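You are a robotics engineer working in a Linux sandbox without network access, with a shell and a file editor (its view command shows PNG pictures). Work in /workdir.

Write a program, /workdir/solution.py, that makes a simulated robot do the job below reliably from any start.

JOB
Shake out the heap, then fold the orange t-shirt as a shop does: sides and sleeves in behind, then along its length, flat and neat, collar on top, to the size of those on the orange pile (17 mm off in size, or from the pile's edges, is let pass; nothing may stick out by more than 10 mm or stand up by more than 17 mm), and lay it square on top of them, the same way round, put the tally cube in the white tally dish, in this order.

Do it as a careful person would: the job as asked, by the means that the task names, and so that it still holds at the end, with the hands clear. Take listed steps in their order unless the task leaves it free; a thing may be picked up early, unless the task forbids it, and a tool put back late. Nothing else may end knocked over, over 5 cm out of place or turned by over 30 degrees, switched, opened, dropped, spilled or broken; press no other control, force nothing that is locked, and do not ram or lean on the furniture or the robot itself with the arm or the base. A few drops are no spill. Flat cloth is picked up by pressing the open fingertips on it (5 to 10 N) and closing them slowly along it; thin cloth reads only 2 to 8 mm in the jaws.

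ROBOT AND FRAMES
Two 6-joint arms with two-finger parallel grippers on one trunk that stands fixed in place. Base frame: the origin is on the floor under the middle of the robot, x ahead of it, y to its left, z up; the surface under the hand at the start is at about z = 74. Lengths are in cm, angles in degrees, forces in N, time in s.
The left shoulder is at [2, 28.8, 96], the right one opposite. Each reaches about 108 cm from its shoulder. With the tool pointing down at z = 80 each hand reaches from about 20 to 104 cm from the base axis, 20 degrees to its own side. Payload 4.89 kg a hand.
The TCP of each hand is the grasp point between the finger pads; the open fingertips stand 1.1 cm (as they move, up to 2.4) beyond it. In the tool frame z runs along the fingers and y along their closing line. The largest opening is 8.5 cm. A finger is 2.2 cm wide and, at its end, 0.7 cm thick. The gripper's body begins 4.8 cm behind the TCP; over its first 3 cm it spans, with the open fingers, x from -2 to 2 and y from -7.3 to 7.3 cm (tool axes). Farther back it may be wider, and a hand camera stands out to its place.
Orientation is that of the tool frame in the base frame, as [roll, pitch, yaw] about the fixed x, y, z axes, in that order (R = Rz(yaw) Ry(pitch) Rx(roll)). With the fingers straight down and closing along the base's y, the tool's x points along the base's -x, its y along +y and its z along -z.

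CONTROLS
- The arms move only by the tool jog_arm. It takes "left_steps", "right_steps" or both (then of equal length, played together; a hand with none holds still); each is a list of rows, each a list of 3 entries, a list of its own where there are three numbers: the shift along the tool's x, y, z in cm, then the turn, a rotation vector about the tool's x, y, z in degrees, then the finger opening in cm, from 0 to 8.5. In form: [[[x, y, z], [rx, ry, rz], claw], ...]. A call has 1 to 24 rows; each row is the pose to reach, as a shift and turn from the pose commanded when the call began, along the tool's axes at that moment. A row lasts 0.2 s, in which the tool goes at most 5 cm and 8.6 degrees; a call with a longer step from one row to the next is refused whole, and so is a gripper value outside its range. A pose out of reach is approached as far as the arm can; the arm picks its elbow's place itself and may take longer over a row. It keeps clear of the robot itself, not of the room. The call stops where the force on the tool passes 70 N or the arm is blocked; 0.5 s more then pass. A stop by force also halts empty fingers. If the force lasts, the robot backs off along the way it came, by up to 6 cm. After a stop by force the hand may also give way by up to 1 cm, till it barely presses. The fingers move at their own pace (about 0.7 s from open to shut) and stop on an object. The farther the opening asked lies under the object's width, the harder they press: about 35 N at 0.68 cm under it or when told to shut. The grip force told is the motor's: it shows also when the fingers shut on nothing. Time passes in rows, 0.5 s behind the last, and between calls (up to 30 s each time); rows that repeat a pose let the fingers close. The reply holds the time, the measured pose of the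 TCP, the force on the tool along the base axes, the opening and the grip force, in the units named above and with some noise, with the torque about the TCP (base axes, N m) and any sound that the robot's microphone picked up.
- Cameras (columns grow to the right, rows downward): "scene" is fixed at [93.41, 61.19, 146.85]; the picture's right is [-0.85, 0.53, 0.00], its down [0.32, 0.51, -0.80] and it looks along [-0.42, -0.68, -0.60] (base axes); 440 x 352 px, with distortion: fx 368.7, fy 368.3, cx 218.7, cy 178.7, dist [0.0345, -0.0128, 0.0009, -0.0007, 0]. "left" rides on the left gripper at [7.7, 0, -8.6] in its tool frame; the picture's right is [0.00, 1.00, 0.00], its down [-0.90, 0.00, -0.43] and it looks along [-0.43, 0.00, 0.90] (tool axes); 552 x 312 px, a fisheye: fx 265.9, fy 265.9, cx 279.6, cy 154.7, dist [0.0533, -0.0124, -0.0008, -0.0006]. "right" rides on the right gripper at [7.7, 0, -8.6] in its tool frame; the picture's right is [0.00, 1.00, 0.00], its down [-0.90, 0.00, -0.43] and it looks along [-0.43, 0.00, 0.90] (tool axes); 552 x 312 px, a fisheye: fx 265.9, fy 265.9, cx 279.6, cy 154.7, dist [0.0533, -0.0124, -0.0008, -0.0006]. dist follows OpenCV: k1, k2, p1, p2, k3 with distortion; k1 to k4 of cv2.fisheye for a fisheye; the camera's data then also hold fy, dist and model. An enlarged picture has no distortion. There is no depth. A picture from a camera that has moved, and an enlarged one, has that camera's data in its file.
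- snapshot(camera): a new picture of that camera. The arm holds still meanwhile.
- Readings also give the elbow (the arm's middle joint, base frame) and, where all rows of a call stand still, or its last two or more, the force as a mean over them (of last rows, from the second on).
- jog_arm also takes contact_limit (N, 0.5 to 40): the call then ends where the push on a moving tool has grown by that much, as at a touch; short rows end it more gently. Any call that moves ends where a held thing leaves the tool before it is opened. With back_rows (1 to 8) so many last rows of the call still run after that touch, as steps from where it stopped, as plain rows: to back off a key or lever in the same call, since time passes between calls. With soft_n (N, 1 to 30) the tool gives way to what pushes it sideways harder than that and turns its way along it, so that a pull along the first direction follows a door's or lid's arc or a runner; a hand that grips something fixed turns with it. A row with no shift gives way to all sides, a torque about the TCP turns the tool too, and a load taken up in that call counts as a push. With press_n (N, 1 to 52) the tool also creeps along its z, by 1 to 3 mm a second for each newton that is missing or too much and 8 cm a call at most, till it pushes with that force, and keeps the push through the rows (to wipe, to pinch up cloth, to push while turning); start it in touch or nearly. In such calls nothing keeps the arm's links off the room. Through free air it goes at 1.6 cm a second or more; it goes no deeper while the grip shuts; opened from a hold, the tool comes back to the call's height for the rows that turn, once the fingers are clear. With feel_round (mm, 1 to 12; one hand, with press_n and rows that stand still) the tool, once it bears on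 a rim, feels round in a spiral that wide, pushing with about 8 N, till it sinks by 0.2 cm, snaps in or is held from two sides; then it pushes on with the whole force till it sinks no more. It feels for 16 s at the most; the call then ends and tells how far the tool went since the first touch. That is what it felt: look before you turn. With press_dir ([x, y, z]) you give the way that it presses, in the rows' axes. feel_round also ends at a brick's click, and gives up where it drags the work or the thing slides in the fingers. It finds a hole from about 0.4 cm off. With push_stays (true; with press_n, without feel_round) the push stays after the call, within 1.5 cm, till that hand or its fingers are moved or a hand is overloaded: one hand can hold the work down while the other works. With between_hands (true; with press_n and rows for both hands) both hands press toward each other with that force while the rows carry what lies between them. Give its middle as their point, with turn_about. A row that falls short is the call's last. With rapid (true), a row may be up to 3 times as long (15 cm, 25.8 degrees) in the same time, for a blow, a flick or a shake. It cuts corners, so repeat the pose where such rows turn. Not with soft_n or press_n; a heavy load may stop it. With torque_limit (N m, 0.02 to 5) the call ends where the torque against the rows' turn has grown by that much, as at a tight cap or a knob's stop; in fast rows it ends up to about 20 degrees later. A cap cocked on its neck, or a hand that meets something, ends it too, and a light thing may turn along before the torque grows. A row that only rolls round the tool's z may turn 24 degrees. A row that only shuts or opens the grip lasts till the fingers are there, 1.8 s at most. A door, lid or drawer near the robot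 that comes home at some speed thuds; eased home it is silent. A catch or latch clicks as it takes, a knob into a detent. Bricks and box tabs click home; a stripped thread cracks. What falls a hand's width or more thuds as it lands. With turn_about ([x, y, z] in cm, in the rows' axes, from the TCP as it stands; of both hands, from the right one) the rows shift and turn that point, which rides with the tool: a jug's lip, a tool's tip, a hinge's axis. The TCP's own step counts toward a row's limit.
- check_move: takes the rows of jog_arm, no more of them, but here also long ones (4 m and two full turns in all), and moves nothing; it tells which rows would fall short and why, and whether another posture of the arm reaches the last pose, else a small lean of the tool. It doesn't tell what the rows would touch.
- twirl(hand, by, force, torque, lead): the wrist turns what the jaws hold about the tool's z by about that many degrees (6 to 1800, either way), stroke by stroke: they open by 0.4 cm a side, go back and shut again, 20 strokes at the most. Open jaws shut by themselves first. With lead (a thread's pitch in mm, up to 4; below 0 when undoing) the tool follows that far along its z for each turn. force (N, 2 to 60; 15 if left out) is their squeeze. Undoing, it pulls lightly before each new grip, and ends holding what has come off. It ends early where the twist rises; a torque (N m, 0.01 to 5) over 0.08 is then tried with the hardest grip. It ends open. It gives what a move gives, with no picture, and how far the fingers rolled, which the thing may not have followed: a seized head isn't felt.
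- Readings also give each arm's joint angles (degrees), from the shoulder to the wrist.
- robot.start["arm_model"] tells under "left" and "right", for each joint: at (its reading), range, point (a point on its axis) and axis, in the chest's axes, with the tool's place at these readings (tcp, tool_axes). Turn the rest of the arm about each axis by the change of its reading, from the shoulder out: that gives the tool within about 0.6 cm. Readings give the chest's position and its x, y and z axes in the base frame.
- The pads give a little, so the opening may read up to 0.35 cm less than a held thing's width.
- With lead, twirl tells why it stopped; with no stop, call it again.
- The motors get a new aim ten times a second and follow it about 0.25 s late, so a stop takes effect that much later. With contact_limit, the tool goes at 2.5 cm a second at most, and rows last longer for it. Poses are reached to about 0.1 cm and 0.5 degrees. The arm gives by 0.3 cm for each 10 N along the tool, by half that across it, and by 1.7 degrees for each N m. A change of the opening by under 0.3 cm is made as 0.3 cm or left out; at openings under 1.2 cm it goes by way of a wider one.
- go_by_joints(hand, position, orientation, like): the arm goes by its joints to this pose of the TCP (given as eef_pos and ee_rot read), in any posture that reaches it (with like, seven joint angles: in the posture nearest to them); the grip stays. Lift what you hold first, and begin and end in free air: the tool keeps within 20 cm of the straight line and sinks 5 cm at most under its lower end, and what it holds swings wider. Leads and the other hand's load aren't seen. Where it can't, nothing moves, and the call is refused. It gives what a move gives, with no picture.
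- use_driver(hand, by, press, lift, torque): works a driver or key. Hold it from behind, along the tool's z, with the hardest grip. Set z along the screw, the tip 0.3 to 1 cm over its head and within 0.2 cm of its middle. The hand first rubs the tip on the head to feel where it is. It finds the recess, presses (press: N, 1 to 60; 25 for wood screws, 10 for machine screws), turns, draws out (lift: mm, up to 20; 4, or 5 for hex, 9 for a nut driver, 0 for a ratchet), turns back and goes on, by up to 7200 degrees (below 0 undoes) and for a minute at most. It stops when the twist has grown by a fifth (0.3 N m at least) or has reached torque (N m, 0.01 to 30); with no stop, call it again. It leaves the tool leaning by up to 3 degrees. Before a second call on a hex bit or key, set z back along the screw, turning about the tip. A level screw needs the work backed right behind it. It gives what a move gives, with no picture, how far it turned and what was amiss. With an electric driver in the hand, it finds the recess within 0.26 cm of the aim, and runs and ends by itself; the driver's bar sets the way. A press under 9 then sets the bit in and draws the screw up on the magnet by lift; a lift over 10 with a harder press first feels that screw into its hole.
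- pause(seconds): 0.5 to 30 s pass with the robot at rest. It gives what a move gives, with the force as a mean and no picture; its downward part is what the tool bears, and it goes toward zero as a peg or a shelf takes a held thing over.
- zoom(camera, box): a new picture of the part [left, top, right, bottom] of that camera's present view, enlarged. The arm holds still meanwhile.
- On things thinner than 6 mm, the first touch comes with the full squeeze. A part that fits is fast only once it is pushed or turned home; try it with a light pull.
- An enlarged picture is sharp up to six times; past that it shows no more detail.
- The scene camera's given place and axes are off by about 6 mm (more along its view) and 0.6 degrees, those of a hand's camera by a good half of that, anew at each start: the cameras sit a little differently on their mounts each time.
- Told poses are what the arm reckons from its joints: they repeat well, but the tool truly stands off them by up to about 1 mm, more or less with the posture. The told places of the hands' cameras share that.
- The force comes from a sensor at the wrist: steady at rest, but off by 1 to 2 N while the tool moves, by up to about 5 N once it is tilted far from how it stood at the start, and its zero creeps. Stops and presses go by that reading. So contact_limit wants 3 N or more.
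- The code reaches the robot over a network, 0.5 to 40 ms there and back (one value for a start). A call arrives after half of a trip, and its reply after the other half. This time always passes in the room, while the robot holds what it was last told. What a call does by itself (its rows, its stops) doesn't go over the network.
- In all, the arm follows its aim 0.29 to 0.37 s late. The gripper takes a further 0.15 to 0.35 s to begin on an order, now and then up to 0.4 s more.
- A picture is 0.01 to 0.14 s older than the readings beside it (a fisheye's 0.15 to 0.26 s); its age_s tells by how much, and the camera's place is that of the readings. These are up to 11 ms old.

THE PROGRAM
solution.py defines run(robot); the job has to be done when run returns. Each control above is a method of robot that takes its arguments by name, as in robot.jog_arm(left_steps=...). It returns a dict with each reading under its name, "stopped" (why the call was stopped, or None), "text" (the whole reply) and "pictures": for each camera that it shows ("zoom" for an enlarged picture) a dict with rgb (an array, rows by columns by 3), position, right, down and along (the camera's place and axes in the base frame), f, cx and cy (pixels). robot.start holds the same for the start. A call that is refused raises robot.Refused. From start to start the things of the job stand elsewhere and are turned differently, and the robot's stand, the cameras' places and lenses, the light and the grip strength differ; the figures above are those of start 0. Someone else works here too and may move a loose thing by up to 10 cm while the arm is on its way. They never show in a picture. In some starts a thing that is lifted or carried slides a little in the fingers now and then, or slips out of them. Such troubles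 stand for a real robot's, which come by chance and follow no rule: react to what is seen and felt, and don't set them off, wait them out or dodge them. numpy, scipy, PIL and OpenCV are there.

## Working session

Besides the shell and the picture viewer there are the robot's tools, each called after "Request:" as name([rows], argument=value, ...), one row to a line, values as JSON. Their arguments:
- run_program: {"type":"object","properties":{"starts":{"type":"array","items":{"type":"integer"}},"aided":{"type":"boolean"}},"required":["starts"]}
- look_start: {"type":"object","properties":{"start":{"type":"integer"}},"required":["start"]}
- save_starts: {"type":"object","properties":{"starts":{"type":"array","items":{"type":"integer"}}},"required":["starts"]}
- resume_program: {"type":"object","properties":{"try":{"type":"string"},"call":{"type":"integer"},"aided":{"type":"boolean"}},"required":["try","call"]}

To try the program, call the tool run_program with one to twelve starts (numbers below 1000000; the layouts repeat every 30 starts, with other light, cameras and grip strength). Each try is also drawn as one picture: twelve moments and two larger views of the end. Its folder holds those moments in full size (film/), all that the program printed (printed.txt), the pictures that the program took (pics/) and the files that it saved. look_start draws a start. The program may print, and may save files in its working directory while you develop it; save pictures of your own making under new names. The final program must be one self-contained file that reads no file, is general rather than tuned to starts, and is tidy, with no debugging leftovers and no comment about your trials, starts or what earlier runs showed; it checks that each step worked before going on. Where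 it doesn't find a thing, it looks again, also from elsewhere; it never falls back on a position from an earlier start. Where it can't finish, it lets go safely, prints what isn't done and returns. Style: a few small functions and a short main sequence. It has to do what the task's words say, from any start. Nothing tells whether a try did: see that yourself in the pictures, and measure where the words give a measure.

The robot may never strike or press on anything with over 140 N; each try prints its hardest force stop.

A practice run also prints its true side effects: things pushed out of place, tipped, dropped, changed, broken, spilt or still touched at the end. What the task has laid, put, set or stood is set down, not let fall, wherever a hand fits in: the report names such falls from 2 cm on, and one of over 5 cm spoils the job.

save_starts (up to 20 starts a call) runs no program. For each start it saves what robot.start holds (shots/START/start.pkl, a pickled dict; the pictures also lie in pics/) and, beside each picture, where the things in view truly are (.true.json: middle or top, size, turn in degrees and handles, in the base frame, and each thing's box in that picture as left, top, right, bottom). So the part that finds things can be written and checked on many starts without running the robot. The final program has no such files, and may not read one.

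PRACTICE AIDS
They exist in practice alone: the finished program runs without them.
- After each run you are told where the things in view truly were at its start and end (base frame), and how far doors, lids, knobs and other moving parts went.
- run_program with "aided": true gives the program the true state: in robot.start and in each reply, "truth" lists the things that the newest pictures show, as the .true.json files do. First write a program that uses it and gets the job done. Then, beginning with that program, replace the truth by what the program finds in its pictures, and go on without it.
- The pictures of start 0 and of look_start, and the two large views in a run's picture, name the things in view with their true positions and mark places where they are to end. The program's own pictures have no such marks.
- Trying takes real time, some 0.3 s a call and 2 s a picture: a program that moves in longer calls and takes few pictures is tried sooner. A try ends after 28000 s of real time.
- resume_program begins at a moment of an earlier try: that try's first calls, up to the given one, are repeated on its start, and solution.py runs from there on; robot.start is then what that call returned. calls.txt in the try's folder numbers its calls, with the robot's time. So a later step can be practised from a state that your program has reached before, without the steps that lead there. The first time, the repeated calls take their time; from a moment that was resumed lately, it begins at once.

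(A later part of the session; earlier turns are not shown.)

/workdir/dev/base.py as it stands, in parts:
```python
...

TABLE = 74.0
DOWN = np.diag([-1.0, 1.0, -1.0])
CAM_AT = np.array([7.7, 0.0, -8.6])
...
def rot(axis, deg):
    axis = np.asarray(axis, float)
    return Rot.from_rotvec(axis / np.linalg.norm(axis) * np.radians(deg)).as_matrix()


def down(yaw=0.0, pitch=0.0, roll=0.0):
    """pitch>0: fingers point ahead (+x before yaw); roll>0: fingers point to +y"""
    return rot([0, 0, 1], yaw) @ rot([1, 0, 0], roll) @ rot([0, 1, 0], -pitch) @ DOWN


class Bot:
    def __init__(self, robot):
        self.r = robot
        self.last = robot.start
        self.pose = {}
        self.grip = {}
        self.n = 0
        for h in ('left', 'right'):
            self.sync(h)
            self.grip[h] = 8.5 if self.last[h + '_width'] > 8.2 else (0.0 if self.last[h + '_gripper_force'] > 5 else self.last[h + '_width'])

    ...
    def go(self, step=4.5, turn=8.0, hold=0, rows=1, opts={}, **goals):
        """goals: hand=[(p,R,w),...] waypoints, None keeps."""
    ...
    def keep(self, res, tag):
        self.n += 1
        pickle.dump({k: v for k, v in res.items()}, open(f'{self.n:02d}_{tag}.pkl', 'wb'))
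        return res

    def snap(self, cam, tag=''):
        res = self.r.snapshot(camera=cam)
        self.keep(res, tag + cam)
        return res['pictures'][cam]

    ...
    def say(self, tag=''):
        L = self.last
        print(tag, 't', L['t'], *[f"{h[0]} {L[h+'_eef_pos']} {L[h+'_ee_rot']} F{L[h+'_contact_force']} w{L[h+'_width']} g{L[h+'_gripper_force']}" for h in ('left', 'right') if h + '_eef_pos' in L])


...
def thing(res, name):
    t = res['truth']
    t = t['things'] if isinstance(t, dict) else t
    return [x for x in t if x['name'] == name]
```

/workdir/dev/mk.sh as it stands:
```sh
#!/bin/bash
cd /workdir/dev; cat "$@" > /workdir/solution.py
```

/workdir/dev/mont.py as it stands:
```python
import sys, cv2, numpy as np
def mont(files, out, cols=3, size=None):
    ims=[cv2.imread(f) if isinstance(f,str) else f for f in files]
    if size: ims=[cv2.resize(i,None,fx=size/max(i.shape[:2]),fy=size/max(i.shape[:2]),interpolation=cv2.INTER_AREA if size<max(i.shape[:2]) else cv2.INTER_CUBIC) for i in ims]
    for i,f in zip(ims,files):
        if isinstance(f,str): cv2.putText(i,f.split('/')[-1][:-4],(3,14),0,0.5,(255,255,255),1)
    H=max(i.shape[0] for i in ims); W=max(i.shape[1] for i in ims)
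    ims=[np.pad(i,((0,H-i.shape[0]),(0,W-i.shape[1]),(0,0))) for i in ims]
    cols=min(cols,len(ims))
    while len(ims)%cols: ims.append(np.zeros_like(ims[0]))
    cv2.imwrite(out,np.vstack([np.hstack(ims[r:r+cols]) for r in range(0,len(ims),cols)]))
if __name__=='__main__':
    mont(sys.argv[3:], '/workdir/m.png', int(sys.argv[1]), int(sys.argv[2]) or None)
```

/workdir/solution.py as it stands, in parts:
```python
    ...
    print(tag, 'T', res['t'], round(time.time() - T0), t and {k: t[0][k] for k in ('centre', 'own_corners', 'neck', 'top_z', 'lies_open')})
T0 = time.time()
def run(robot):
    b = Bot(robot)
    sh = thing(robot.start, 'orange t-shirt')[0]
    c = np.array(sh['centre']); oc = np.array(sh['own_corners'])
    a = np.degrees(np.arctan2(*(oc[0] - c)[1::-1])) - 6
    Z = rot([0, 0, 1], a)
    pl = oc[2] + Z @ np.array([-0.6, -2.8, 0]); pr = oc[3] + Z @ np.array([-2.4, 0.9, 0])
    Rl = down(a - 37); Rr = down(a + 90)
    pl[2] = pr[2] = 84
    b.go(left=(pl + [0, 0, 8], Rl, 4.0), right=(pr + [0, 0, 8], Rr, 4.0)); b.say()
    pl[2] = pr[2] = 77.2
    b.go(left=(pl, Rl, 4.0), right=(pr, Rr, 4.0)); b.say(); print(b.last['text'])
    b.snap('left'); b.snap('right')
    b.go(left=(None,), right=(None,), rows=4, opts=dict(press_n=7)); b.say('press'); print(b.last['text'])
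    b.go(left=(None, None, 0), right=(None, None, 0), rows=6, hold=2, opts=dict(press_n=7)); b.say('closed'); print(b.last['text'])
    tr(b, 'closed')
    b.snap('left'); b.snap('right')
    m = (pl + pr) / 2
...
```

Request:
run_program(starts=[0,3,22,11], aided=true)

```text
start 0: the program crashed; ended at 14 s after 7 calls; force stops 0; side effects: child tee is still touched; picture: runs/004_start0/film.png
truly, at the start (base frame, cm): orange t-shirt middle [58.0, -6.3, 77.2], its own corners (two of the hem, then the upper outer ends) [[65.9, -5.5, 74.1], [58.7, -6.7, 74.1], [52.6, 3.3, 74.1], [63.9, -13.7, 74.1]], the middle of its top edge [49.6, -4.5, 74.5], 21% lying open; tally cube middle [59.5, 24.7, 75.2], turned 75.0 degrees; white tally dish top [77.8, -71.4, 74.3], turned -6.0 degrees; folded orange t-shirt middle [64.3, -48.4, 77.1], turned -110.0 degrees; folded orange t-shirt middle [65.3, -48.1, 75.0], turned -112.0 degrees
truly, at the end (base frame, cm): orange t-shirt middle [58.0, -6.3, 76.6], its own corners (two of the hem, then the upper outer ends) [[65.9, -5.6, 74.1], [58.7, -6.6, 74.1], [51.7, 1.9, 74.0], [63.8, -13.6, 74.1]], the middle of its top edge [49.5, -4.4, 74.5], 19% lying open; tally cube middle [59.5, 24.7, 75.2], turned 75.0 degrees; folded orange t-shirt middle [65.3, -48.1, 75.0], turned -112.0 degrees; folded orange t-shirt middle [64.3, -48.4, 77.1], turned -110.0 degrees
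] w4.03 g0.6
t: 6.4
left_eef_pos: [52.06, 0.47, 76.47]
left_ee_rot: [-179.9, 0.0, 142.9]
left_contact_force: [-1.3, 0.3, 7.0]
left_mean force: [-0.36, 0.04, 2.79]
left_torque: [-0.1, -0.03, 0.01]
left_width: 4.03
left_gripper_force: 1.2
left_joint angles: [29.5, 36.0, 0.0, 103.3, 139.2, 89.9, -7.6]
left_elbow: [27.41, 29.09, 130.4]
right_eef_pos: [61.51, -12.84, 77.0]
right_ee_rot: [179.8, 0.1, -90.3]
right_contact_force: [0.2, -0.5, 4.7]
right_mean force: [0.34, -0.42, 3.59]
right_torque: [-0.01, 0.13, -0.01]
right_width: 4.03
right_gripper_force: 0.6
right_joint angles: [15.3, 36.1, 0.0, 101.8, 137.8, 89.9, -74.4]
right_elbow: [30.0, -34.72, 130.3]
left joints allow a turn about the tool's z of: [160.0, -180.0]
right joints allow a turn about the tool's z of: [250.0, -100.0]
chest position: [-0.02, -0.0, 95.99]
chest axes: [[1.0, 0.0, 0.0002], [0.0, 1.0, 0.0], [-0.0002, 0.0, 1.0]]
closed t 14.5 l [52.06, 0.49, 76.58] [180.0, 0.4, 142.9] F[0.9, 0.0, 6.8] w0.63 g6.1 r [61.49, -12.79, 77.0] [-180.0, 0.4, -90.3] F[-0.3, 1.6, 7.3] w0.67 g10.1
t: 14.5
left_eef_pos: [52.06, 0.49, 76.58]
left_ee_rot: [180.0, 0.4, 142.9]
left_contact_force: [0.9, 0.0, 6.8]
left_mean force: [0.86, -0.2, 6.95]
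left_torque: [-0.06, -0.04, 0.0]
left_width: 0.63
left_gripper_force: 6.1
left_joint angles: [29.5, 35.8, 0.0, 103.6, 139.8, 89.9, -7.6]
left_elbow: [27.29, 29.12, 130.5]
right_eef_pos: [61.49, -12.79, 77.0]
right_ee_rot: [-180.0, 0.4, -90.3]
right_contact_force: [-0.3, 1.6, 7.3]
right_mean force: [-0.25, 1.25, 7.28]
right_torque: [-0.01, 0.09, -0.04]
right_width: 0.67
right_gripper_force: 10.1
right_joint angles: [15.3, 36.1, 0.0, 102.0, 138.1, 89.6, -74.4]
right_elbow: [30.01, -34.68, 130.39]
left joints allow a turn about the tool's z of: [160.0, -180.0]
right joints allow a turn about the tool's z of: [250.0, -100.0]
chest position: [-0.02, -0.0, 95.99]
chest axes: [[1.0, 0.0, 0.0003], [0.0, 1.0, -0.0001], [-0.0003, 0.0001, 1.0]]
Traceback (most recent call last):
  File "solution.py", line 133, in run
    tr(b, 'closed')
    ~~^^^^^^^^^^^^^
  File "solution.py", line 116, in tr
    print(tag, 'T', res['t'], round(time.time() - T0), t and {k: t[0][k] for k in ('centre', 'own_corners', 'neck', 'top_z', 'lies_open')})
                    ~~~^^^^^
KeyError: 't'

start 3: the program crashed; ended at 15 s after 7 calls; force stops 0; side effects: child tee is still touched; picture: runs/004_start3/film.png
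truly, at the start (base frame, cm): orange t-shirt middle [63.4, 9.8, 77.2], its own corners (two of the hem, then the upper outer ends) [[71.3, 10.5, 74.1], [64.1, 9.4, 74.1], [58.2, 19.5, 74.1], [69.1, 2.2, 74.1]], the middle of its top edge [55.0, 11.7, 74.5], 20% lying open; tally cube middle [62.5, 39.8, 75.2], turned 75.0 degrees; white tally dish top [87.1, -53.8, 74.3], turned 20.0 degrees; folded orange t-shirt middle [61.4, -40.3, 77.1], turned -85.0 degrees; folded orange t-shirt middle [62.6, -39.5, 75.0], turned -87.0 degrees
truly, at the end (base frame, cm): orange t-shirt middle [63.5, 9.8, 76.5], its own corners (two of the hem, then the upper outer ends) [[71.3, 10.4, 74.1], [64.1, 9.5, 74.1], [57.2, 18.0, 74.0], [69.1, 2.3, 74.1]], the middle of its top edge [54.9, 11.9, 74.5], 19% lying open; tally cube middle [62.5, 39.8, 75.2], turned 75.0 degrees; white tally dish top [87.1, -53.8, 74.3], turned 20.0 degrees; folded orange t-shirt middle [62.6, -39.5, 75.0], turned -87.0 degrees; folded orange t-shirt middle [61.4, -40.3, 77.1], turned -85.0 degrees
.1, 3.4] w4.04 g0.3
t: 6.3
left_eef_pos: [57.56, 16.69, 76.5]
left_ee_rot: [-180.0, -0.1, 142.3]
left_contact_force: [-0.5, 0.3, 7.5]
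left_mean force: [-0.33, -0.19, 2.99]
left_torque: [-0.06, -0.02, 0.0]
left_width: 4.0
left_gripper_force: 1.1
left_joint angles: [12.7, 31.8, 0.0, 111.3, 143.1, 90.1, -25.1]
left_elbow: [27.7, 36.39, 132.1]
right_eef_pos: [66.75, 3.14, 76.9]
right_ee_rot: [179.8, -0.1, -91.1]
right_contact_force: [0.0, -1.1, 3.4]
right_mean force: [0.07, -0.74, 2.49]
right_torque: [0.06, 0.05, 0.01]
right_width: 4.04
right_gripper_force: 0.3
right_joint angles: [26.4, 49.7, 0.0, 75.1, 124.5, 90.0, -62.5]
right_elbow: [34.68, -26.99, 123.51]
left joints allow a turn about the tool's z of: [150.0, -200.0]
right joints allow a turn about the tool's z of: [230.0, -110.0]
chest position: [-0.01, -0.0, 96.0]
chest axes: [[1.0, 0.0, 0.0002], [0.0, 1.0, 0.0], [-0.0002, 0.0, 1.0]]
closed t 14.9 l [57.57, 16.66, 76.64] [179.7, 0.2, 142.1] F[-0.3, -0.4, 7.5] w0.43 g35.9 r [66.73, 3.17, 76.85] [180.0, 0.2, -91.2] F[-0.9, 1.0, 7.1] w0.65 g7.7
t: 14.9
left_eef_pos: [57.57, 16.66, 76.64]
left_ee_rot: [179.7, 0.2, 142.1]
left_contact_force: [-0.3, -0.4, 7.5]
left_mean force: [-0.04, -0.38, 7.31]
left_torque: [0.01, -0.05, -0.03]
left_width: 0.43
left_gripper_force: 35.9
left_joint angles: [12.7, 31.7, 0.0, 111.6, 143.5, 90.2, -25.1]
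left_elbow: [27.6, 36.4, 132.19]
right_eef_pos: [66.73, 3.17, 76.85]
right_ee_rot: [180.0, 0.2, -91.2]
right_contact_force: [-0.9, 1.0, 7.1]
right_mean force: [-0.97, 0.4, 6.95]
right_torque: [-0.01, 0.04, -0.04]
right_width: 0.65
right_gripper_force: 7.7
right_joint angles: [26.4, 49.6, 0.0, 75.4, 125.2, 89.8, -62.4]
right_elbow: [34.68, -26.99, 123.51]
left joints allow a turn about the tool's z of: [150.0, -200.0]
right joints allow a turn about the tool's z of: [230.0, -110.0]
chest position: [-0.02, -0.0, 96.0]
chest axes: [[1.0, 0.0, 0.0003], [0.0, 1.0, 0.0], [-0.0003, 0.0, 1.0]]
Traceback (most recent call last):
  File "solution.py", line 133, in run
    tr(b, 'closed')
    ~~^^^^^^^^^^^^^
  File "solution.py", line 116, in tr
    print(tag, 'T', res['t'], round(time.time() - T0), t and {k: t[0][k] for k in ('centre', 'own_corners', 'neck', 'top_z', 'lies_open')})
                    ~~~^^^^^
KeyError: 't'

start 22: the program crashed; ended at 21 s after 7 calls; force stops 0; side effects: child tee is still touched; picture: runs/004_start22/film.png
truly, at the start (base frame, cm): orange t-shirt middle [63.5, -3.5, 77.2], its own corners (two of the hem, then the upper outer ends) [[70.9, -6.2, 74.1], [63.9, -4.1, 74.1], [62.7, 7.5, 74.1], [65.6, -12.7, 74.1]], the middle of its top edge [56.6, 1.8, 74.5], 20% lying open; tally cube middle [57.6, 20.7, 75.2], turned 88.0 degrees; white tally dish top [83.1, -69.8, 74.3], turned -11.0 degrees; folded orange t-shirt middle [58.9, -58.8, 77.1], turned -66.0 degrees; folded orange t-shirt middle [59.7, -58.2, 75.0], turned -68.0 degrees; white tally dish middle [83.1, -69.8, 75.7], turned -11.0 degrees
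truly, at the end (base frame, cm): orange t-shirt middle [63.5, -3.5, 76.5], its own corners (two of the hem, then the upper outer ends) [[70.9, -6.2, 74.1], [64.0, -4.0, 74.1], [61.2, 6.7, 74.0], [65.6, -12.6, 74.1]], the middle of its top edge [56.5, 1.8, 74.5], 19% lying open; tally cube middle [57.6, 20.7, 75.2], turned 88.0 degrees; white tally dish top [83.1, -69.8, 74.3], turned -11.0 degrees
1.5, 4.2] w3.96 g0.6
t: 6.8
left_eef_pos: [60.96, 5.16, 76.54]
left_ee_rot: [-179.8, 0.0, 116.9]
left_contact_force: [-0.4, -0.3, 6.3]
left_mean force: [-0.09, -0.32, 3.29]
left_torque: [-0.07, 0.11, 0.01]
left_width: 4.04
left_gripper_force: 1.0
left_joint angles: [22.1, 39.9, 0.0, 95.4, 135.1, 89.8, -41.0]
left_elbow: [30.99, 31.11, 128.6]
right_eef_pos: [63.82, -10.95, 77.03]
right_ee_rot: [180.0, 0.1, -116.0]
right_contact_force: [-0.8, -1.5, 4.2]
right_mean force: [-0.66, -1.11, 3.57]
right_torque: [0.15, -0.07, 0.01]
right_width: 3.96
right_gripper_force: 0.6
right_joint angles: [16.4, 38.9, 0.0, 96.5, 135.4, 89.9, -47.5]
right_elbow: [31.39, -33.8, 129.11]
left joints allow a turn about the tool's z of: [130.0, -210.0]
right joints allow a turn about the tool's z of: [220.0, -120.0]
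chest position: [-0.0, -0.01, 96.0]
chest axes: [[1.0, 0.0, 0.0002], [0.0, 1.0, 0.0], [-0.0002, 0.0, 1.0]]
closed t 20.9 l [60.98, 5.17, 76.66] [179.8, 0.1, 116.8] F[0.2, 0.9, 6.7] w0.6 g6.9 r [63.81, -10.91, 76.95] [179.9, 0.1, -116.0] F[-1.5, 2.0, 6.9] w0.68 g6.4
t: 20.9
left_eef_pos: [60.98, 5.17, 76.66]
left_ee_rot: [179.8, 0.1, 116.8]
left_contact_force: [0.2, 0.9, 6.7]
left_mean force: [0.43, 0.23, 6.96]
left_torque: [0.07, -0.05, 0.0]
left_width: 0.6
left_gripper_force: 6.9
left_joint angles: [22.2, 39.8, 0.0, 95.5, 135.5, 90.1, -41.0]
left_elbow: [30.89, 31.1, 128.7]
right_eef_pos: [63.81, -10.91, 76.95]
right_ee_rot: [179.9, 0.1, -116.0]
right_contact_force: [-1.5, 2.0, 6.9]
right_mean force: [-1.1, 1.12, 7.0]
right_torque: [0.02, -0.07, 0.0]
right_width: 0.68
right_gripper_force: 6.4
right_joint angles: [16.4, 39.0, 0.0, 96.4, 135.3, 89.9, -47.5]
right_elbow: [31.39, -33.8, 129.02]
left joints allow a turn about the tool's z of: [130.0, -210.0]
right joints allow a turn about the tool's z of: [220.0, -120.0]
chest position: [-0.01, 0.0, 96.0]
chest axes: [[1.0, 0.0, 0.0003], [0.0, 1.0, -0.0001], [-0.0003, 0.0001, 1.0]]
Traceback (most recent call last):
  File "solution.py", line 133, in run
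    tr(b, 'closed')
    ~~^^^^^^^^^^^^^
  File "solution.py", line 116, in tr
    print(tag, 'T', res['t'], round(time.time() - T0), t and {k: t[0][k] for k in ('centre', 'own_corners', 'neck', 'top_z', 'lies_open')})
                    ~~~^^^^^
KeyError: 't'

start 11: the program crashed; ended at 14 s after 7 calls; force stops 0; side effects: child tee is still touched; picture: runs/004_start11/film.png
truly, at the start (base frame, cm): orange t-shirt middle [65.7, -1.8, 77.2], its own corners (two of the hem, then the upper outer ends) [[73.6, -1.3, 74.1], [66.4, -2.2, 74.1], [60.7, 8.0, 74.1], [71.2, -9.5, 74.1]], the middle of its top edge [57.3, 0.4, 74.5], 20% lying open; tally cube middle [59.8, 30.4, 75.2], turned 96.0 degrees; white tally dish top [78.1, -62.3, 74.3], turned 13.0 degrees; folded orange t-shirt middle [56.2, -41.7, 77.1], turned -74.0 degrees; folded orange t-shirt middle [57.1, -40.5, 75.0], turned -76.0 degrees
truly, at the end (base frame, cm): orange t-shirt middle [65.6, -1.8, 76.6], its own corners (two of the hem, then the upper outer ends) [[73.6, -1.4, 74.1], [66.4, -2.1, 74.1], [59.6, 6.6, 74.0], [71.3, -9.3, 74.1]], the middle of its top edge [57.2, 0.4, 74.5], 19% lying open; tally cube middle [59.8, 30.4, 75.2], turned 96.0 degrees; white tally dish top [78.1, -62.3, 74.3], turned 13.0 degrees; folded orange t-shirt middle [57.1, -40.5, 75.0], turned -76.0 degrees; folded orange t-shirt middle [56.2, -41.7, 77.1], turned -74.0 degrees
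.5, 4.3] w4.08 g0.5
t: 6.1
left_eef_pos: [60.01, 5.19, 76.57]
left_ee_rot: [-179.7, 0.4, 140.6]
left_contact_force: [-1.2, 0.7, 9.4]
left_mean force: [-0.27, -0.07, 4.4]
left_torque: [-0.15, 0.04, -0.01]
left_width: 4.08
left_gripper_force: 1.1
left_joint angles: [22.3, 39.0, 0.0, 97.3, 136.5, 89.6, -17.1]
left_elbow: [30.5, 31.21, 129.0]
right_eef_pos: [68.82, -8.52, 76.92]
right_ee_rot: [179.9, 0.0, -92.5]
right_contact_force: [-0.6, -0.5, 4.3]
right_mean force: [-0.25, -0.24, 3.1]
right_torque: [0.02, -0.04, 0.02]
right_width: 4.08
right_gripper_force: 0.5
right_joint angles: [17.2, 44.6, 0.0, 85.1, 129.7, 90.0, -70.3]
right_elbow: [34.3, -32.51, 126.22]
left joints allow a turn about the tool's z of: [150.0, -190.0]
right joints allow a turn about the tool's z of: [240.0, -100.0]
chest position: [-0.02, -0.01, 96.01]
chest axes: [[1.0, 0.0, 0.0003], [0.0, 1.0, 0.0], [-0.0003, 0.0, 1.0]]
closed t 14.4 l [59.97, 5.2, 76.69] [-179.9, 0.1, 140.6] F[-0.9, 0.7, 6.8] w0.55 g6.3 r [68.85, -8.44, 76.93] [179.9, 0.0, -92.4] F[-2.2, -0.2, 7.1] w0.77 g8.5
t: 14.4
left_eef_pos: [59.97, 5.2, 76.69]
left_ee_rot: [-179.9, 0.1, 140.6]
left_contact_force: [-0.9, 0.7, 6.8]
left_mean force: [-0.57, 0.56, 6.9]
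left_torque: [0.06, 0.04, 0.01]
left_width: 0.55
left_gripper_force: 6.3
left_joint angles: [22.4, 38.9, 0.0, 97.1, 136.0, 89.9, -17.0]
left_elbow: [30.42, 31.18, 129.09]
right_eef_pos: [68.85, -8.44, 76.93]
right_ee_rot: [179.9, 0.0, -92.4]
right_contact_force: [-2.2, -0.2, 7.1]
right_mean force: [-1.85, -0.12, 7.2]
right_torque: [0.01, -0.08, -0.02]
right_width: 0.77
right_gripper_force: 8.5
right_joint angles: [17.3, 44.7, 0.0, 85.0, 129.7, 90.0, -70.3]
right_elbow: [34.3, -32.51, 126.22]
left joints allow a turn about the tool's z of: [150.0, -190.0]
right joints allow a turn about the tool's z of: [240.0, -100.0]
chest position: [-0.02, -0.01, 96.01]
chest axes: [[1.0, 0.0, 0.0003], [0.0, 1.0, 0.0], [-0.0003, 0.0, 1.0]]
Traceback (most recent call last):
  File "solution.py", line 133, in run
    tr(b, 'closed')
    ~~^^^^^^^^^^^^^
  File "solution.py", line 116, in tr
    print(tag, 'T', res['t'], round(time.time() - T0), t and {k: t[0][k] for k in ('centre', 'own_corners', 'neck', 'top_z', 'lies_open')})
                    ~~~^^^^^
KeyError: 't'
```

```bash
cd /workdir; ls runs
```

```text
003_start0
004_start0
004_start11
004_start22
004_start3
```

```bash
cd /workdir/dev && python3 - <<'EOF'
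s=open('base.py').read()
s=s.replace("TABLE = 74.0\n","""T0 = time.time()


def print(*a):
    with open('log.txt', 'a') as f:
        f.write(f'[{time.time()-T0:5.0f}] ' + ' '.join(str(x) for x in a) + '\\n')


def tr(b, tag, cam='scene'):
    res = b.r.snapshot(camera=cam); b.keep(res, tag)
    t = thing(res, 'orange t-shirt') if 'truth' in res else None
    print(tag, t and {k: t[0][k] for k in ('centre', 'own_corners', 'neck', 'top_z', 'lies_open')})
    return t[0] if t else None


TABLE = 74.0
""")
s=s.replace("        self.n = 0\n","        self.n = 0\n        print('begin', time.strftime('%H:%M:%S'))\n")
open('base.py','w').write(s)
EOF
cat > e2.py <<'EOF'
def run(robot):
    b = Bot(robot)
    sh = thing(robot.start, 'orange t-shirt')[0]
    c = np.array(sh['centre']); oc = np.array(sh['own_corners'])
    a = np.degrees(np.arctan2(*(oc[0] - c)[1::-1])) - 6
    Z = rot([0, 0, 1], a)
    pl = oc[2] + Z @ np.array([-0.6, -2.8, 0]); pr = oc[3] + Z @ np.array([-2.4, 0.9, 0])
    Rl = down(a - 37); Rr = down(a + 90)
    pl[2] = pr[2] = 77.0
    b.go(left=[(pl + [0, 0, 15], Rl, 4.0), (pl,)], right=[(pr + [0, 0, 15], Rr, 4.0), (pr,)]); b.say()
    b.go(left=(None,), right=(None,), rows=3, opts=dict(press_n=7)); b.say('press')
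    b.go(left=(None, None, 0), right=(None, None, 0), opts=dict(press_n=7)); b.say('closed')
    m = (pl + pr) / 2
    x, y = 62, m[1]
    b.go(left=[(pl + [0, 0, 8],), ([x, y + 14, 105], down(-90)), ([x, y + 21, 122], down(-90))], right=[(pr + [0, 0, 8],), ([x, y - 14, 105], down(90)), ([x, y - 21, 122], down(90))], hold=0); b.say('up')
    tr(b, 'up')
    b.snap('left'); b.snap('right')
    for d in (23, 24.5):
        b.go(left=([x, y + d, 122],), right=([x, y - d, 122],), hold=1); b.say('stretch')
        tr(b, 'stretch')
    print('end', time.strftime('%H:%M:%S'))
EOF
./mk.sh base.py e2.py
```

```text
(no output)
```

Request:
run_program(starts=[0,3,22,11,14,4], aided=true)

```text
start 0: the program ran to its end; ended at 17 s after 11 calls; force stops 0; side effects: child tee is still touched; picture: runs/005_start0/film.png
truly, at the start (base frame, cm): orange t-shirt middle [58.0, -6.3, 77.2], its own corners (two of the hem, then the upper outer ends) [[65.9, -5.5, 74.1], [58.7, -6.7, 74.1], [52.6, 3.3, 74.1], [63.9, -13.7, 74.1]], the middle of its top edge [49.6, -4.5, 74.5], 21% lying open; tally cube middle [59.5, 24.7, 75.2], turned 75.0 degrees; white tally dish top [77.8, -71.4, 74.3], turned -6.0 degrees; folded orange t-shirt middle [64.3, -48.4, 77.1], turned -110.0 degrees; folded orange t-shirt middle [65.3, -48.1, 75.0], turned -112.0 degrees
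truly, at the end (base frame, cm): orange t-shirt middle [61.8, 19.0, 98.0], its own corners (two of the hem, then the upper outer ends) [[62.3, 16.7, 75.4], [62.9, 28.6, 93.6], [61.9, 19.6, 118.6], [64.8, 20.2, 77.7]], the middle of its top edge [61.5, 10.0, 99.9], 10% lying open; tally cube middle [59.5, 24.7, 75.2], turned 75.0 degrees; white tally dish top [77.8, -71.4, 74.3], turned -6.0 degrees

start 3: the program ran to its end; ended at 14 s after 11 calls; force stops 0; side effects: child tee is still touched; picture: runs/005_start3/film.png
truly, at the start (base frame, cm): orange t-shirt middle [63.4, 9.8, 77.2], its own corners (two of the hem, then the upper outer ends) [[71.3, 10.5, 74.1], [64.1, 9.4, 74.1], [58.2, 19.5, 74.1], [69.1, 2.2, 74.1]], the middle of its top edge [55.0, 11.7, 74.5], 20% lying open; tally cube middle [62.5, 39.8, 75.2], turned 75.0 degrees; white tally dish top [87.1, -53.8, 74.3], turned 20.0 degrees; folded orange t-shirt middle [61.4, -40.3, 77.1], turned -85.0 degrees; folded orange t-shirt middle [62.6, -39.5, 75.0], turned -87.0 degrees
truly, at the end (base frame, cm): orange t-shirt middle [63.4, 9.7, 114.4], its own corners (two of the hem, then the upper outer ends) [[66.1, -2.7, 97.0], [63.5, 25.2, 98.7], [61.5, 35.2, 118.7], [63.8, -10.9, 117.6]], the middle of its top edge [62.6, 9.2, 114.0], 17% lying open; tally cube middle [62.5, 39.8, 75.2], turned 75.0 degrees; white tally dish top [87.1, -53.8, 74.3], turned 20.0 degrees

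start 22: the program ran to its end; ended at 13 s after 11 calls; force stops 0; side effects: child tee is still touched; picture: runs/005_start22/film.png
truly, at the start (base frame, cm): orange t-shirt middle [63.5, -3.5, 77.2], its own corners (two of the hem, then the upper outer ends) [[70.9, -6.2, 74.1], [63.9, -4.1, 74.1], [62.7, 7.5, 74.1], [65.6, -12.7, 74.1]], the middle of its top edge [56.6, 1.8, 74.5], 20% lying open; tally cube middle [57.6, 20.7, 75.2], turned 88.0 degrees; white tally dish top [83.1, -69.8, 74.3], turned -11.0 degrees; folded orange t-shirt middle [58.9, -58.8, 77.1], turned -66.0 degrees; folded orange t-shirt middle [59.7, -58.2, 75.0], turned -68.0 degrees; white tally dish middle [83.1, -69.8, 75.7], turned -11.0 degrees
truly, at the end (base frame, cm): orange t-shirt middle [62.8, -4.3, 114.3], its own corners (two of the hem, then the upper outer ends) [[63.5, -15.8, 96.4], [64.0, 10.6, 98.5], [62.2, 21.8, 118.5], [64.2, -24.6, 115.2]], the middle of its top edge [62.0, -5.0, 113.6], 17% lying open; tally cube middle [57.6, 20.7, 75.2], turned 88.0 degrees; white tally dish top [83.1, -69.8, 74.3], turned -11.0 degrees

start 11: the program ran to its end; ended at 14 s after 11 calls; force stops 0; side effects: child tee is still touched; picture: runs/005_start11/film.png
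truly, at the start (base frame, cm): orange t-shirt middle [65.7, -1.8, 77.2], its own corners (two of the hem, then the upper outer ends) [[73.6, -1.3, 74.1], [66.4, -2.2, 74.1], [60.7, 8.0, 74.1], [71.2, -9.5, 74.1]], the middle of its top edge [57.3, 0.4, 74.5], 20% lying open; tally cube middle [59.8, 30.4, 75.2], turned 96.0 degrees; white tally dish top [78.1, -62.3, 74.3], turned 13.0 degrees; folded orange t-shirt middle [56.2, -41.7, 77.1], turned -74.0 degrees; folded orange t-shirt middle [57.1, -40.5, 75.0], turned -76.0 degrees
truly, at the end (base frame, cm): orange t-shirt middle [63.2, -1.6, 114.4], its own corners (two of the hem, then the upper outer ends) [[66.1, -14.0, 97.2], [62.7, 13.3, 98.4], [61.6, 23.8, 118.3], [63.1, -21.6, 116.0]], the middle of its top edge [61.2, -1.9, 114.1], 17% lying open; tally cube middle [59.8, 30.4, 75.2], turned 96.0 degrees; white tally dish top [78.1, -62.3, 74.3], turned 13.0 degrees

start 14: the program ran to its end; ended at 16 s after 11 calls; force stops 0; side effects: child tee is still touched; picture: runs/005_start14/film.png
truly, at the start (base frame, cm): orange t-shirt middle [69.5, 13.1, 77.2], its own corners (two of the hem, then the upper outer ends) [[77.4, 13.5, 74.1], [70.2, 12.7, 74.1], [64.6, 23.0, 74.1], [74.9, 5.3, 74.1]], the middle of its top edge [61.1, 15.4, 74.5], 21% lying open; tally cube middle [63.7, 39.5, 75.2], turned 99.0 degrees; white tally dish top [83.9, -59.3, 74.3], turned 3.0 degrees; folded orange t-shirt middle [60.2, -38.9, 77.1], turned -95.0 degrees; folded orange t-shirt middle [61.2, -39.1, 75.0], turned -98.0 degrees
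truly, at the end (base frame, cm): orange t-shirt middle [63.2, 12.9, 114.1], its own corners (two of the hem, then the upper outer ends) [[65.2, 0.9, 96.3], [62.1, 28.2, 98.3], [61.5, 38.0, 118.2], [64.3, -5.9, 114.5]], the middle of its top edge [62.4, 12.6, 113.2], 18% lying open; tally cube middle [63.7, 39.5, 75.2], turned 99.0 degrees; white tally dish top [83.9, -59.3, 74.3], turned 3.0 degrees

start 4: the program ran to its end; ended at 13 s after 11 calls; force stops 0; side effects: child tee is still touched; picture: runs/005_start4/film.png
truly, at the start (base frame, cm): orange t-shirt middle [63.0, -21.9, 77.2], its own corners (two of the hem, then the upper outer ends) [[70.7, -23.9, 74.1], [63.6, -22.4, 74.1], [61.5, -10.9, 74.1], [65.8, -30.9, 74.1]], the middle of its top edge [55.8, -17.1, 74.5], 21% lying open; tally cube middle [55.5, 13.4, 75.2], turned 95.0 degrees; white tally dish top [78.3, -78.9, 74.3], turned 1.0 degrees; folded orange t-shirt middle [61.9, -59.9, 77.1], turned -95.0 degrees; folded orange t-shirt middle [62.9, -60.1, 75.0], turned -98.0 degrees
truly, at the end (base frame, cm): orange t-shirt middle [63.7, -21.5, 114.6], its own corners (two of the hem, then the upper outer ends) [[66.2, -33.7, 97.4], [62.6, -7.1, 98.7], [61.6, 4.1, 118.6], [65.0, -41.3, 115.9]], the middle of its top edge [63.5, -22.0, 113.7], 19% lying open; tally cube middle [55.5, 13.4, 75.2], turned 95.0 degrees; white tally dish top [78.3, -78.9, 74.3], turned 1.0 degrees
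```

```bash
cd /workdir; grep -h -E "begin|end" runs/005*/log.txt; cat runs/005_start0/log.txt; python3 dev/mont.py 3 0 $(for s in 0 3 22 11 14 4; do ls runs/005_start$s/pics/*scene.png | tail -1; done) $(for s in 0 3 22; do ls runs/005_start$s/pics/*left.png | tail -1; done)
```

```text
[    1] begin 16:28:14
[  237] end 16:32:10
[    0] begin 16:28:15
[  188] end 16:31:23
[    0] begin 16:28:11
[  221] end 16:31:52
[    0] begin 16:28:13
[  177] end 16:31:09
[    0] begin 16:28:15
[  180] end 16:31:15
[    0] begin 16:28:16
[  171] end 16:31:07
[    1] begin 16:28:14
[   13]  t 4.1 l [52.01, 0.44, 77.06] [-179.8, 0.1, 142.6] F[0.5, 0.0, 0.2] w4.0 g0.1 r [61.51, -12.81, 77.06] [-179.9, -0.2, -90.4] F[0.5, -0.4, 3.8] w4.0 g1.0
[   31] press t 5.4 l [52.02, 0.42, 76.48] [-179.7, 0.3, 142.6] F[-0.8, 0.3, 5.8] w4.0 g1.1 r [61.56, -12.82, 76.95] [-179.9, -0.1, -90.3] F[-0.1, -0.7, 6.4] w4.03 g1.6
[  141] closed t 11.1 l [52.05, 0.48, 76.58] [179.9, 0.1, 142.5] F[-1.1, 1.1, 7.3] w0.44 g34.8 r [61.51, -12.77, 77.02] [-179.7, 0.2, -90.2] F[-0.3, -0.4, 7.4] w0.67 g11.1
[  207] stopped stopped in row 14 (right hand): the held thing left the tool; the commanded pose is now the measured one
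[  207] up t 14.7 l [61.94, 14.92, 121.69] [-179.9, 0.0, 90.4] F[-0.4, 0.1, -0.7] w0.44 g35.3 r [62.24, -27.08, 121.72] [179.8, -0.2, -90.2] F[0.2, 0.6, -0.1] w0.0 g28.0
[  208] up {'centre': [61.0, 22.2, 100.7], 'own_corners': [[60.8, 35.0, 83.1], [60.2, 31.0, 102.2], [61.7, 16.2, 118.3], [56.0, 31.9, 82.2]], 'neck': [62.7, 26.0, 104.2], 'top_z': 121.2, 'lies_open': 0.15}
[  226] stretch t 15.9 l [61.97, 16.85, 122.04] [-179.9, 0.0, 90.4] F[-0.5, -0.4, -0.9] w0.44 g34.8 r [61.97, -29.18, 122.0] [179.8, -0.3, -90.2] F[0.3, 0.1, -0.3] w0.0 g27.7
[  228] stretch {'centre': [61.6, 19.1, 98.4], 'own_corners': [[60.6, 18.9, 75.8], [61.3, 30.4, 95.4], [62.0, 18.1, 118.6], [65.7, 20.1, 77.8]], 'neck': [59.3, 10.0, 99.7], 'top_z': 121.5, 'lies_open': 0.14}
[  236] stretch t 17.0 l [61.97, 18.39, 122.01] [180.0, 0.1, 90.4] F[0.3, -0.5, -1.1] w0.44 g34.8 r [62.02, -30.64, 122.0] [179.8, -0.3, -90.2] F[0.4, 0.5, -0.2] w0.0 g27.9
[  237] stretch {'centre': [61.8, 19.0, 98.0], 'own_corners': [[62.2, 16.6, 75.4], [63.0, 28.6, 93.6], [61.9, 19.6, 118.6], [64.8, 20.0, 77.6]], 'neck': [61.4, 10.0, 99.9], 'top_z': 121.5, 'lies_open': 0.1}
[  237] end 16:32:10
```

View /workdir/m.png

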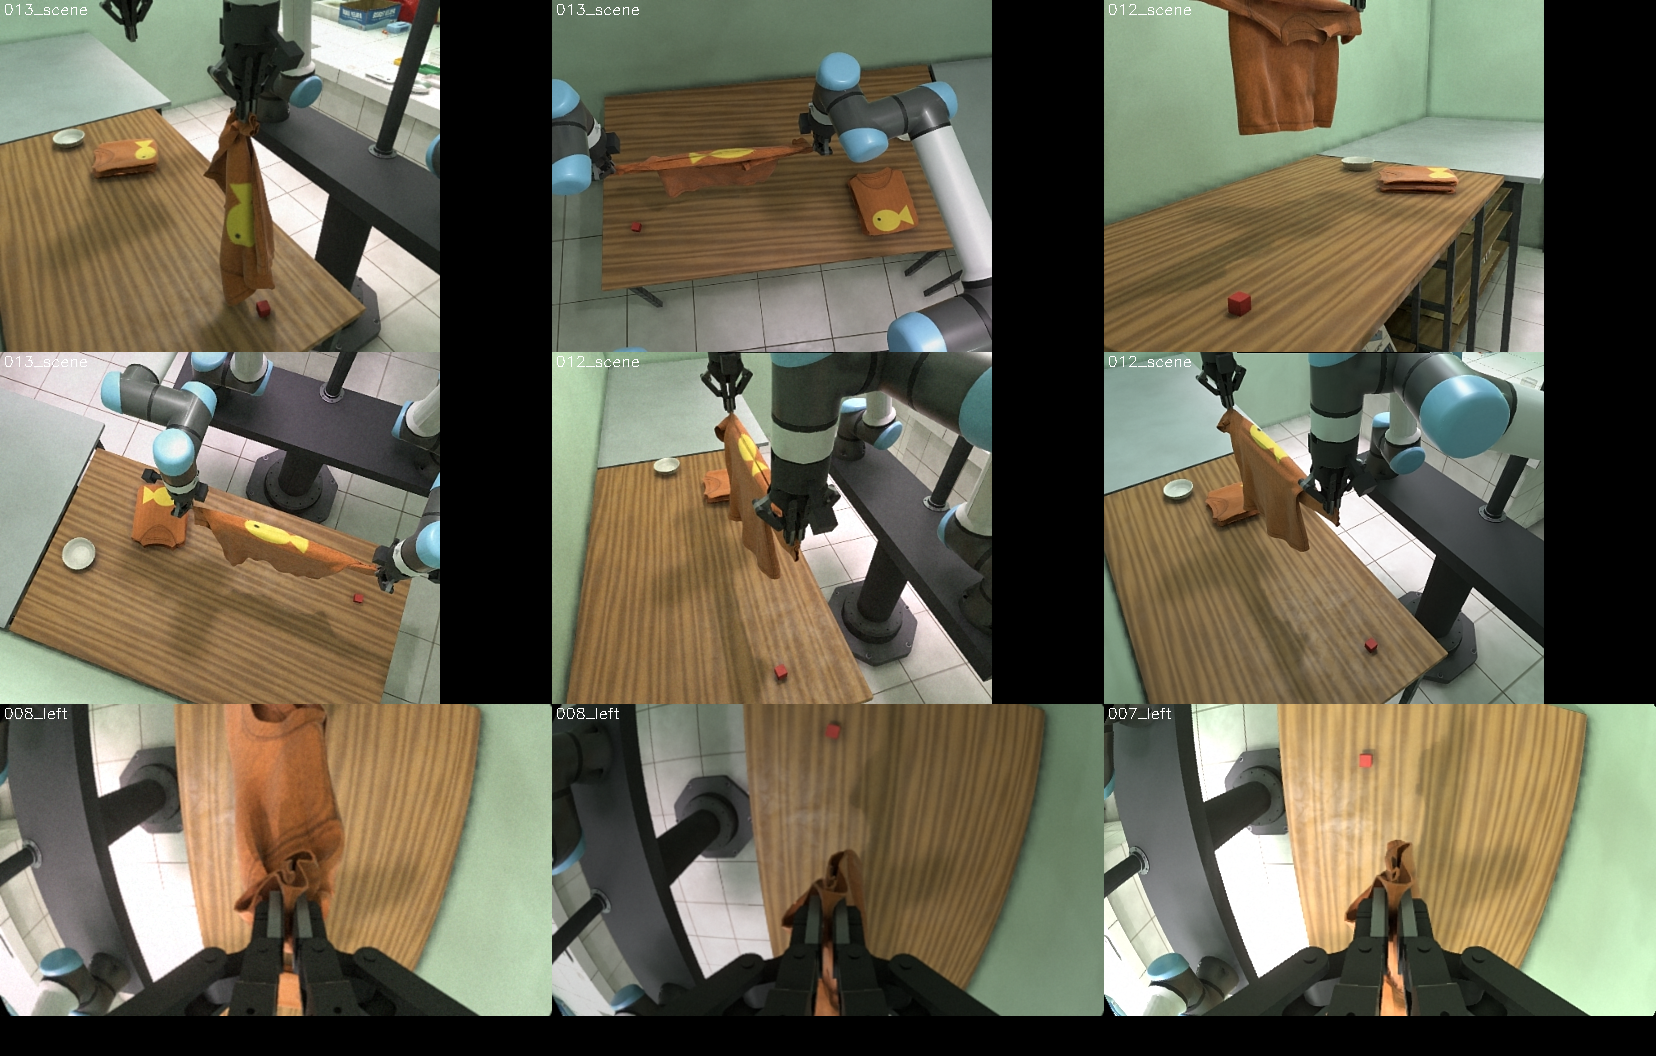

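```bash
cd /workdir/dev && cat > vis.py <<'EOF'
import numpy as np, cv2, pickle, json
def project(pic, pts):
    d = np.asarray(pts, float) - pic['position']
    x, y, z = d @ pic['right'], d @ pic['down'], d @ pic['along']
    model = pic.get('model')
    if model == 'fisheye':
        r = np.hypot(x, y) + 1e-9
        t = np.arctan2(r, z); k = pic['dist']
        s = t * (1 + k[0]*t**2 + k[1]*t**4 + k[2]*t**6 + k[3]*t**8) / r
        u, v = x * s, y * s
        bad = t > 1.3
    else:
        bad = z < 1e-3
        z = np.maximum(z, 1e-3)
        u, v = x / z, y / z
        if model == 'radial':
            k1, k2, p1, p2, k3 = pic['dist']; r2 = u*u + v*v
            bad |= r2 > 1.2
            g = 1 + k1*r2 + k2*r2**2 + k3*r2**3
            u, v = u*g + 2*p1*u*v + p2*(r2 + 2*u*u), v*g + p1*(r2 + 2*v*v) + 2*p2*u*v
    out = np.stack([pic['f'] * u + pic['cx'], pic.get('fy', pic['f']) * v + pic['cy']], -1)
    out[bad] = -99
    return out
def ortho(pic, x0, x1, y0, y1, res=0.25, z=74.0):
    """rows: x from x1 (top) to x0; cols: y from y1 (left) to y0"""
    X, Y = np.meshgrid(np.arange(x1, x0, -res), np.arange(y1, y0, -res), indexing='ij')
    uv = project(pic, np.stack([X, Y, np.full_like(X, z)], -1)).astype(np.float32)
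    return cv2.remap(pic['rgb'], uv[..., 0], uv[..., 1], cv2.INTER_LINEAR)
def grid(im, x0, x1, y0, y1, res, step=10):
    im = np.ascontiguousarray(im)
    for x in range(int(np.ceil(x0/step)*step), int(x1)+1, step):
        r = int(round((x1-x)/res)); 
        cv2.line(im, (0, r), (6, r), (255,255,255)); cv2.putText(im, str(x), (7, r+4), 0, 0.35, (255,255,255))
        for y in range(int(np.ceil(y0/step)*step), int(y1)+1, step):
            c = int(round((y1-y)/res)); cv2.circle(im, (c, r), 1, (0,255,255), -1)
    for y in range(int(np.ceil(y0/step)*step), int(y1)+1, step):
        c = int(round((y1-y)/res)); cv2.putText(im, str(y), (c-8, im.shape[0]-3), 0, 0.35, (255,255,255))
    return im
def load(f):
    r = pickle.load(open(f, 'rb')); return r
def pic_of(png):
    p = json.load(open(png[:-4] + '.json'))
    p = {k: (np.array(v) if isinstance(v, list) else v) for k, v in p.items()}
    p['rgb'] = cv2.imread(png)[:, :, ::-1].copy(); return p
EOF
python3 - <<'EOF'
from vis import *
from mont import mont
ims=[]
for i in range(30):
    s=load(f'../shots/{i}/start.pkl')
    B=(10,130,-110,110)
    o=ortho(s['pictures']['scene'],*B,res=0.65)
    o=grid(o,*B,0.65,20)[:,:,::-1].copy()
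    for y in (42,-42):
        cv2.circle(o,(int((110-y)/0.65),int((130-6)/0.65)),int(92/0.65),(255,0,0))
        cv2.circle(o,(int((110-y)/0.65),int((130-6)/0.65)),int(103/0.65),(255,255,0))
    cv2.putText(o,str(i),(300,20),0,0.7,(0,0,255),2)
    ims.append(o)
mont(ims,'/workdir/m.png',5)
EOF
for s in 3 22 11 14 4; do grep -E "closed|stretch t" ../runs/005_start$s/log.txt | cut -c1-200; done
```

```text
[   85] closed t 8.5 l [57.59, 16.7, 76.67] [180.0, 0.3, 142.0] F[1.3, -1.3, 5.4] w0.43 g35.3 r [66.7, 3.18, 76.85] [-179.9, 0.2, -91.0] F[-0.5, -0.2, 5.8] w0.4 g35.9
[  160] stretch t 13.1 l [61.97, 31.83, 121.84] [-179.8, 1.3, 89.7] F[-0.2, -32.0, 0.0] w0.43 g35.8 r [61.96, -12.02, 121.94] [-180.0, 1.9, -89.8] F[0.4, 31.5, -1.2] w0.4 g36.0
[  179] stretch t 14.2 l [62.05, 34.29, 122.07] [-179.8, 1.6, 89.7] F[0.7, -33.7, -0.5] w0.4 g35.9 r [61.93, -14.45, 122.03] [-180.0, 1.9, -89.7] F[0.3, 34.4, -0.3] w0.2 g35.5
[   86] closed t 7.9 l [61.0, 5.2, 76.65] [179.9, 0.2, 116.8] F[-0.2, -1.2, 6.5] w0.44 g42.3 r [63.8, -10.81, 76.96] [-179.9, 0.3, -115.8] F[-1.9, 1.4, 6.9] w0.4 g41.5
[  160] stretch t 12.1 l [61.88, 19.22, 121.77] [-179.8, 1.7, 89.9] F[-0.1, -32.6, -0.6] w0.4 g42.1 r [61.9, -24.67, 121.94] [179.8, 1.7, -89.9] F[-0.4, 32.7, 0.1] w0.4 g41.3
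[  176] stretch t 13.2 l [61.99, 20.94, 122.13] [-179.8, 2.8, 89.7] F[-0.1, -53.4, -0.6] w0.4 g41.7 r [62.03, -26.59, 122.07] [179.8, 2.8, -89.7] F[-1.0, 53.4, 0.7] w0.33 g41.5
[   85] closed t 8.3 l [59.98, 5.2, 76.68] [-180.0, 0.3, 140.6] F[0.9, -0.9, 6.1] w0.41 g39.8 r [68.86, -8.47, 76.91] [-180.0, 0.0, -92.3] F[-1.3, 1.4, 7.1] w0.41 g40.3
[  165] stretch t 13.1 l [61.97, 20.22, 121.81] [-179.8, 1.6, 89.7] F[-0.6, -32.6, -0.9] w0.41 g39.5 r [61.78, -23.61, 121.86] [179.9, 2.0, -89.7] F[-0.2, 32.2, -0.9] w0.41 g40.1
[  187] stretch t 14.3 l [62.04, 22.81, 122.08] [-179.8, 1.7, 89.6] F[0.1, -34.1, -0.3] w0.41 g39.5 r [61.97, -26.08, 122.09] [179.9, 1.9, -89.6] F[-0.6, 34.0, -0.1] w0.19 g40.0
[  127] closed t 10.5 l [63.86, 20.25, 76.65] [-179.9, 0.0, 139.7] F[0.9, -0.5, 6.5] w0.6 g6.5 r [72.51, 6.38, 76.9] [180.0, 0.2, -93.1] F[-0.2, 0.5, 7.1] w0.44 g25.2
[  202] stretch t 15.0 l [61.77, 35.36, 121.79] [-179.9, 1.3, 89.9] F[0.6, -28.7, -0.8] w0.44 g24.8 r [61.81, -8.72, 121.83] [-179.9, 1.4, -89.6] F[0.4, 28.4, -0.6] w0.44 g25.1
[  220] stretch t 16.0 l [61.75, 36.9, 121.81] [-179.9, 1.4, 90.0] F[0.4, -28.9, -0.5] w0.44 g24.5 r [62.04, -11.19, 122.02] [-179.9, 1.3, -89.5] F[-0.6, 28.6, -0.8] w0.2 g24.5
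[   79] closed t 7.6 l [59.94, -13.41, 76.66] [-179.9, 0.1, 122.3] F[1.2, -0.5, 5.9] w0.43 g36.6 r [63.83, -29.18, 76.91] [-179.9, 0.3, -110.5] F[-0.8, 1.3, 6.9] w0.43 g36.9
[  148] stretch t 11.8 l [61.8, 0.75, 121.79] [180.0, 1.5, 89.9] F[0.3, -31.4, -0.7] w0.39 g36.6 r [61.99, -43.11, 121.84] [179.8, 1.6, -89.9] F[0.2, 31.0, -0.2] w0.39 g36.6
[  170] stretch t 12.9 l [61.97, 3.08, 122.1] [-179.9, 1.9, 89.9] F[0.1, -36.0, -0.5] w0.39 g36.7 r [62.03, -45.58, 122.09] [179.9, 1.8, -89.7] F[-0.3, 35.7, -0.2] w0.2 g36.8
```

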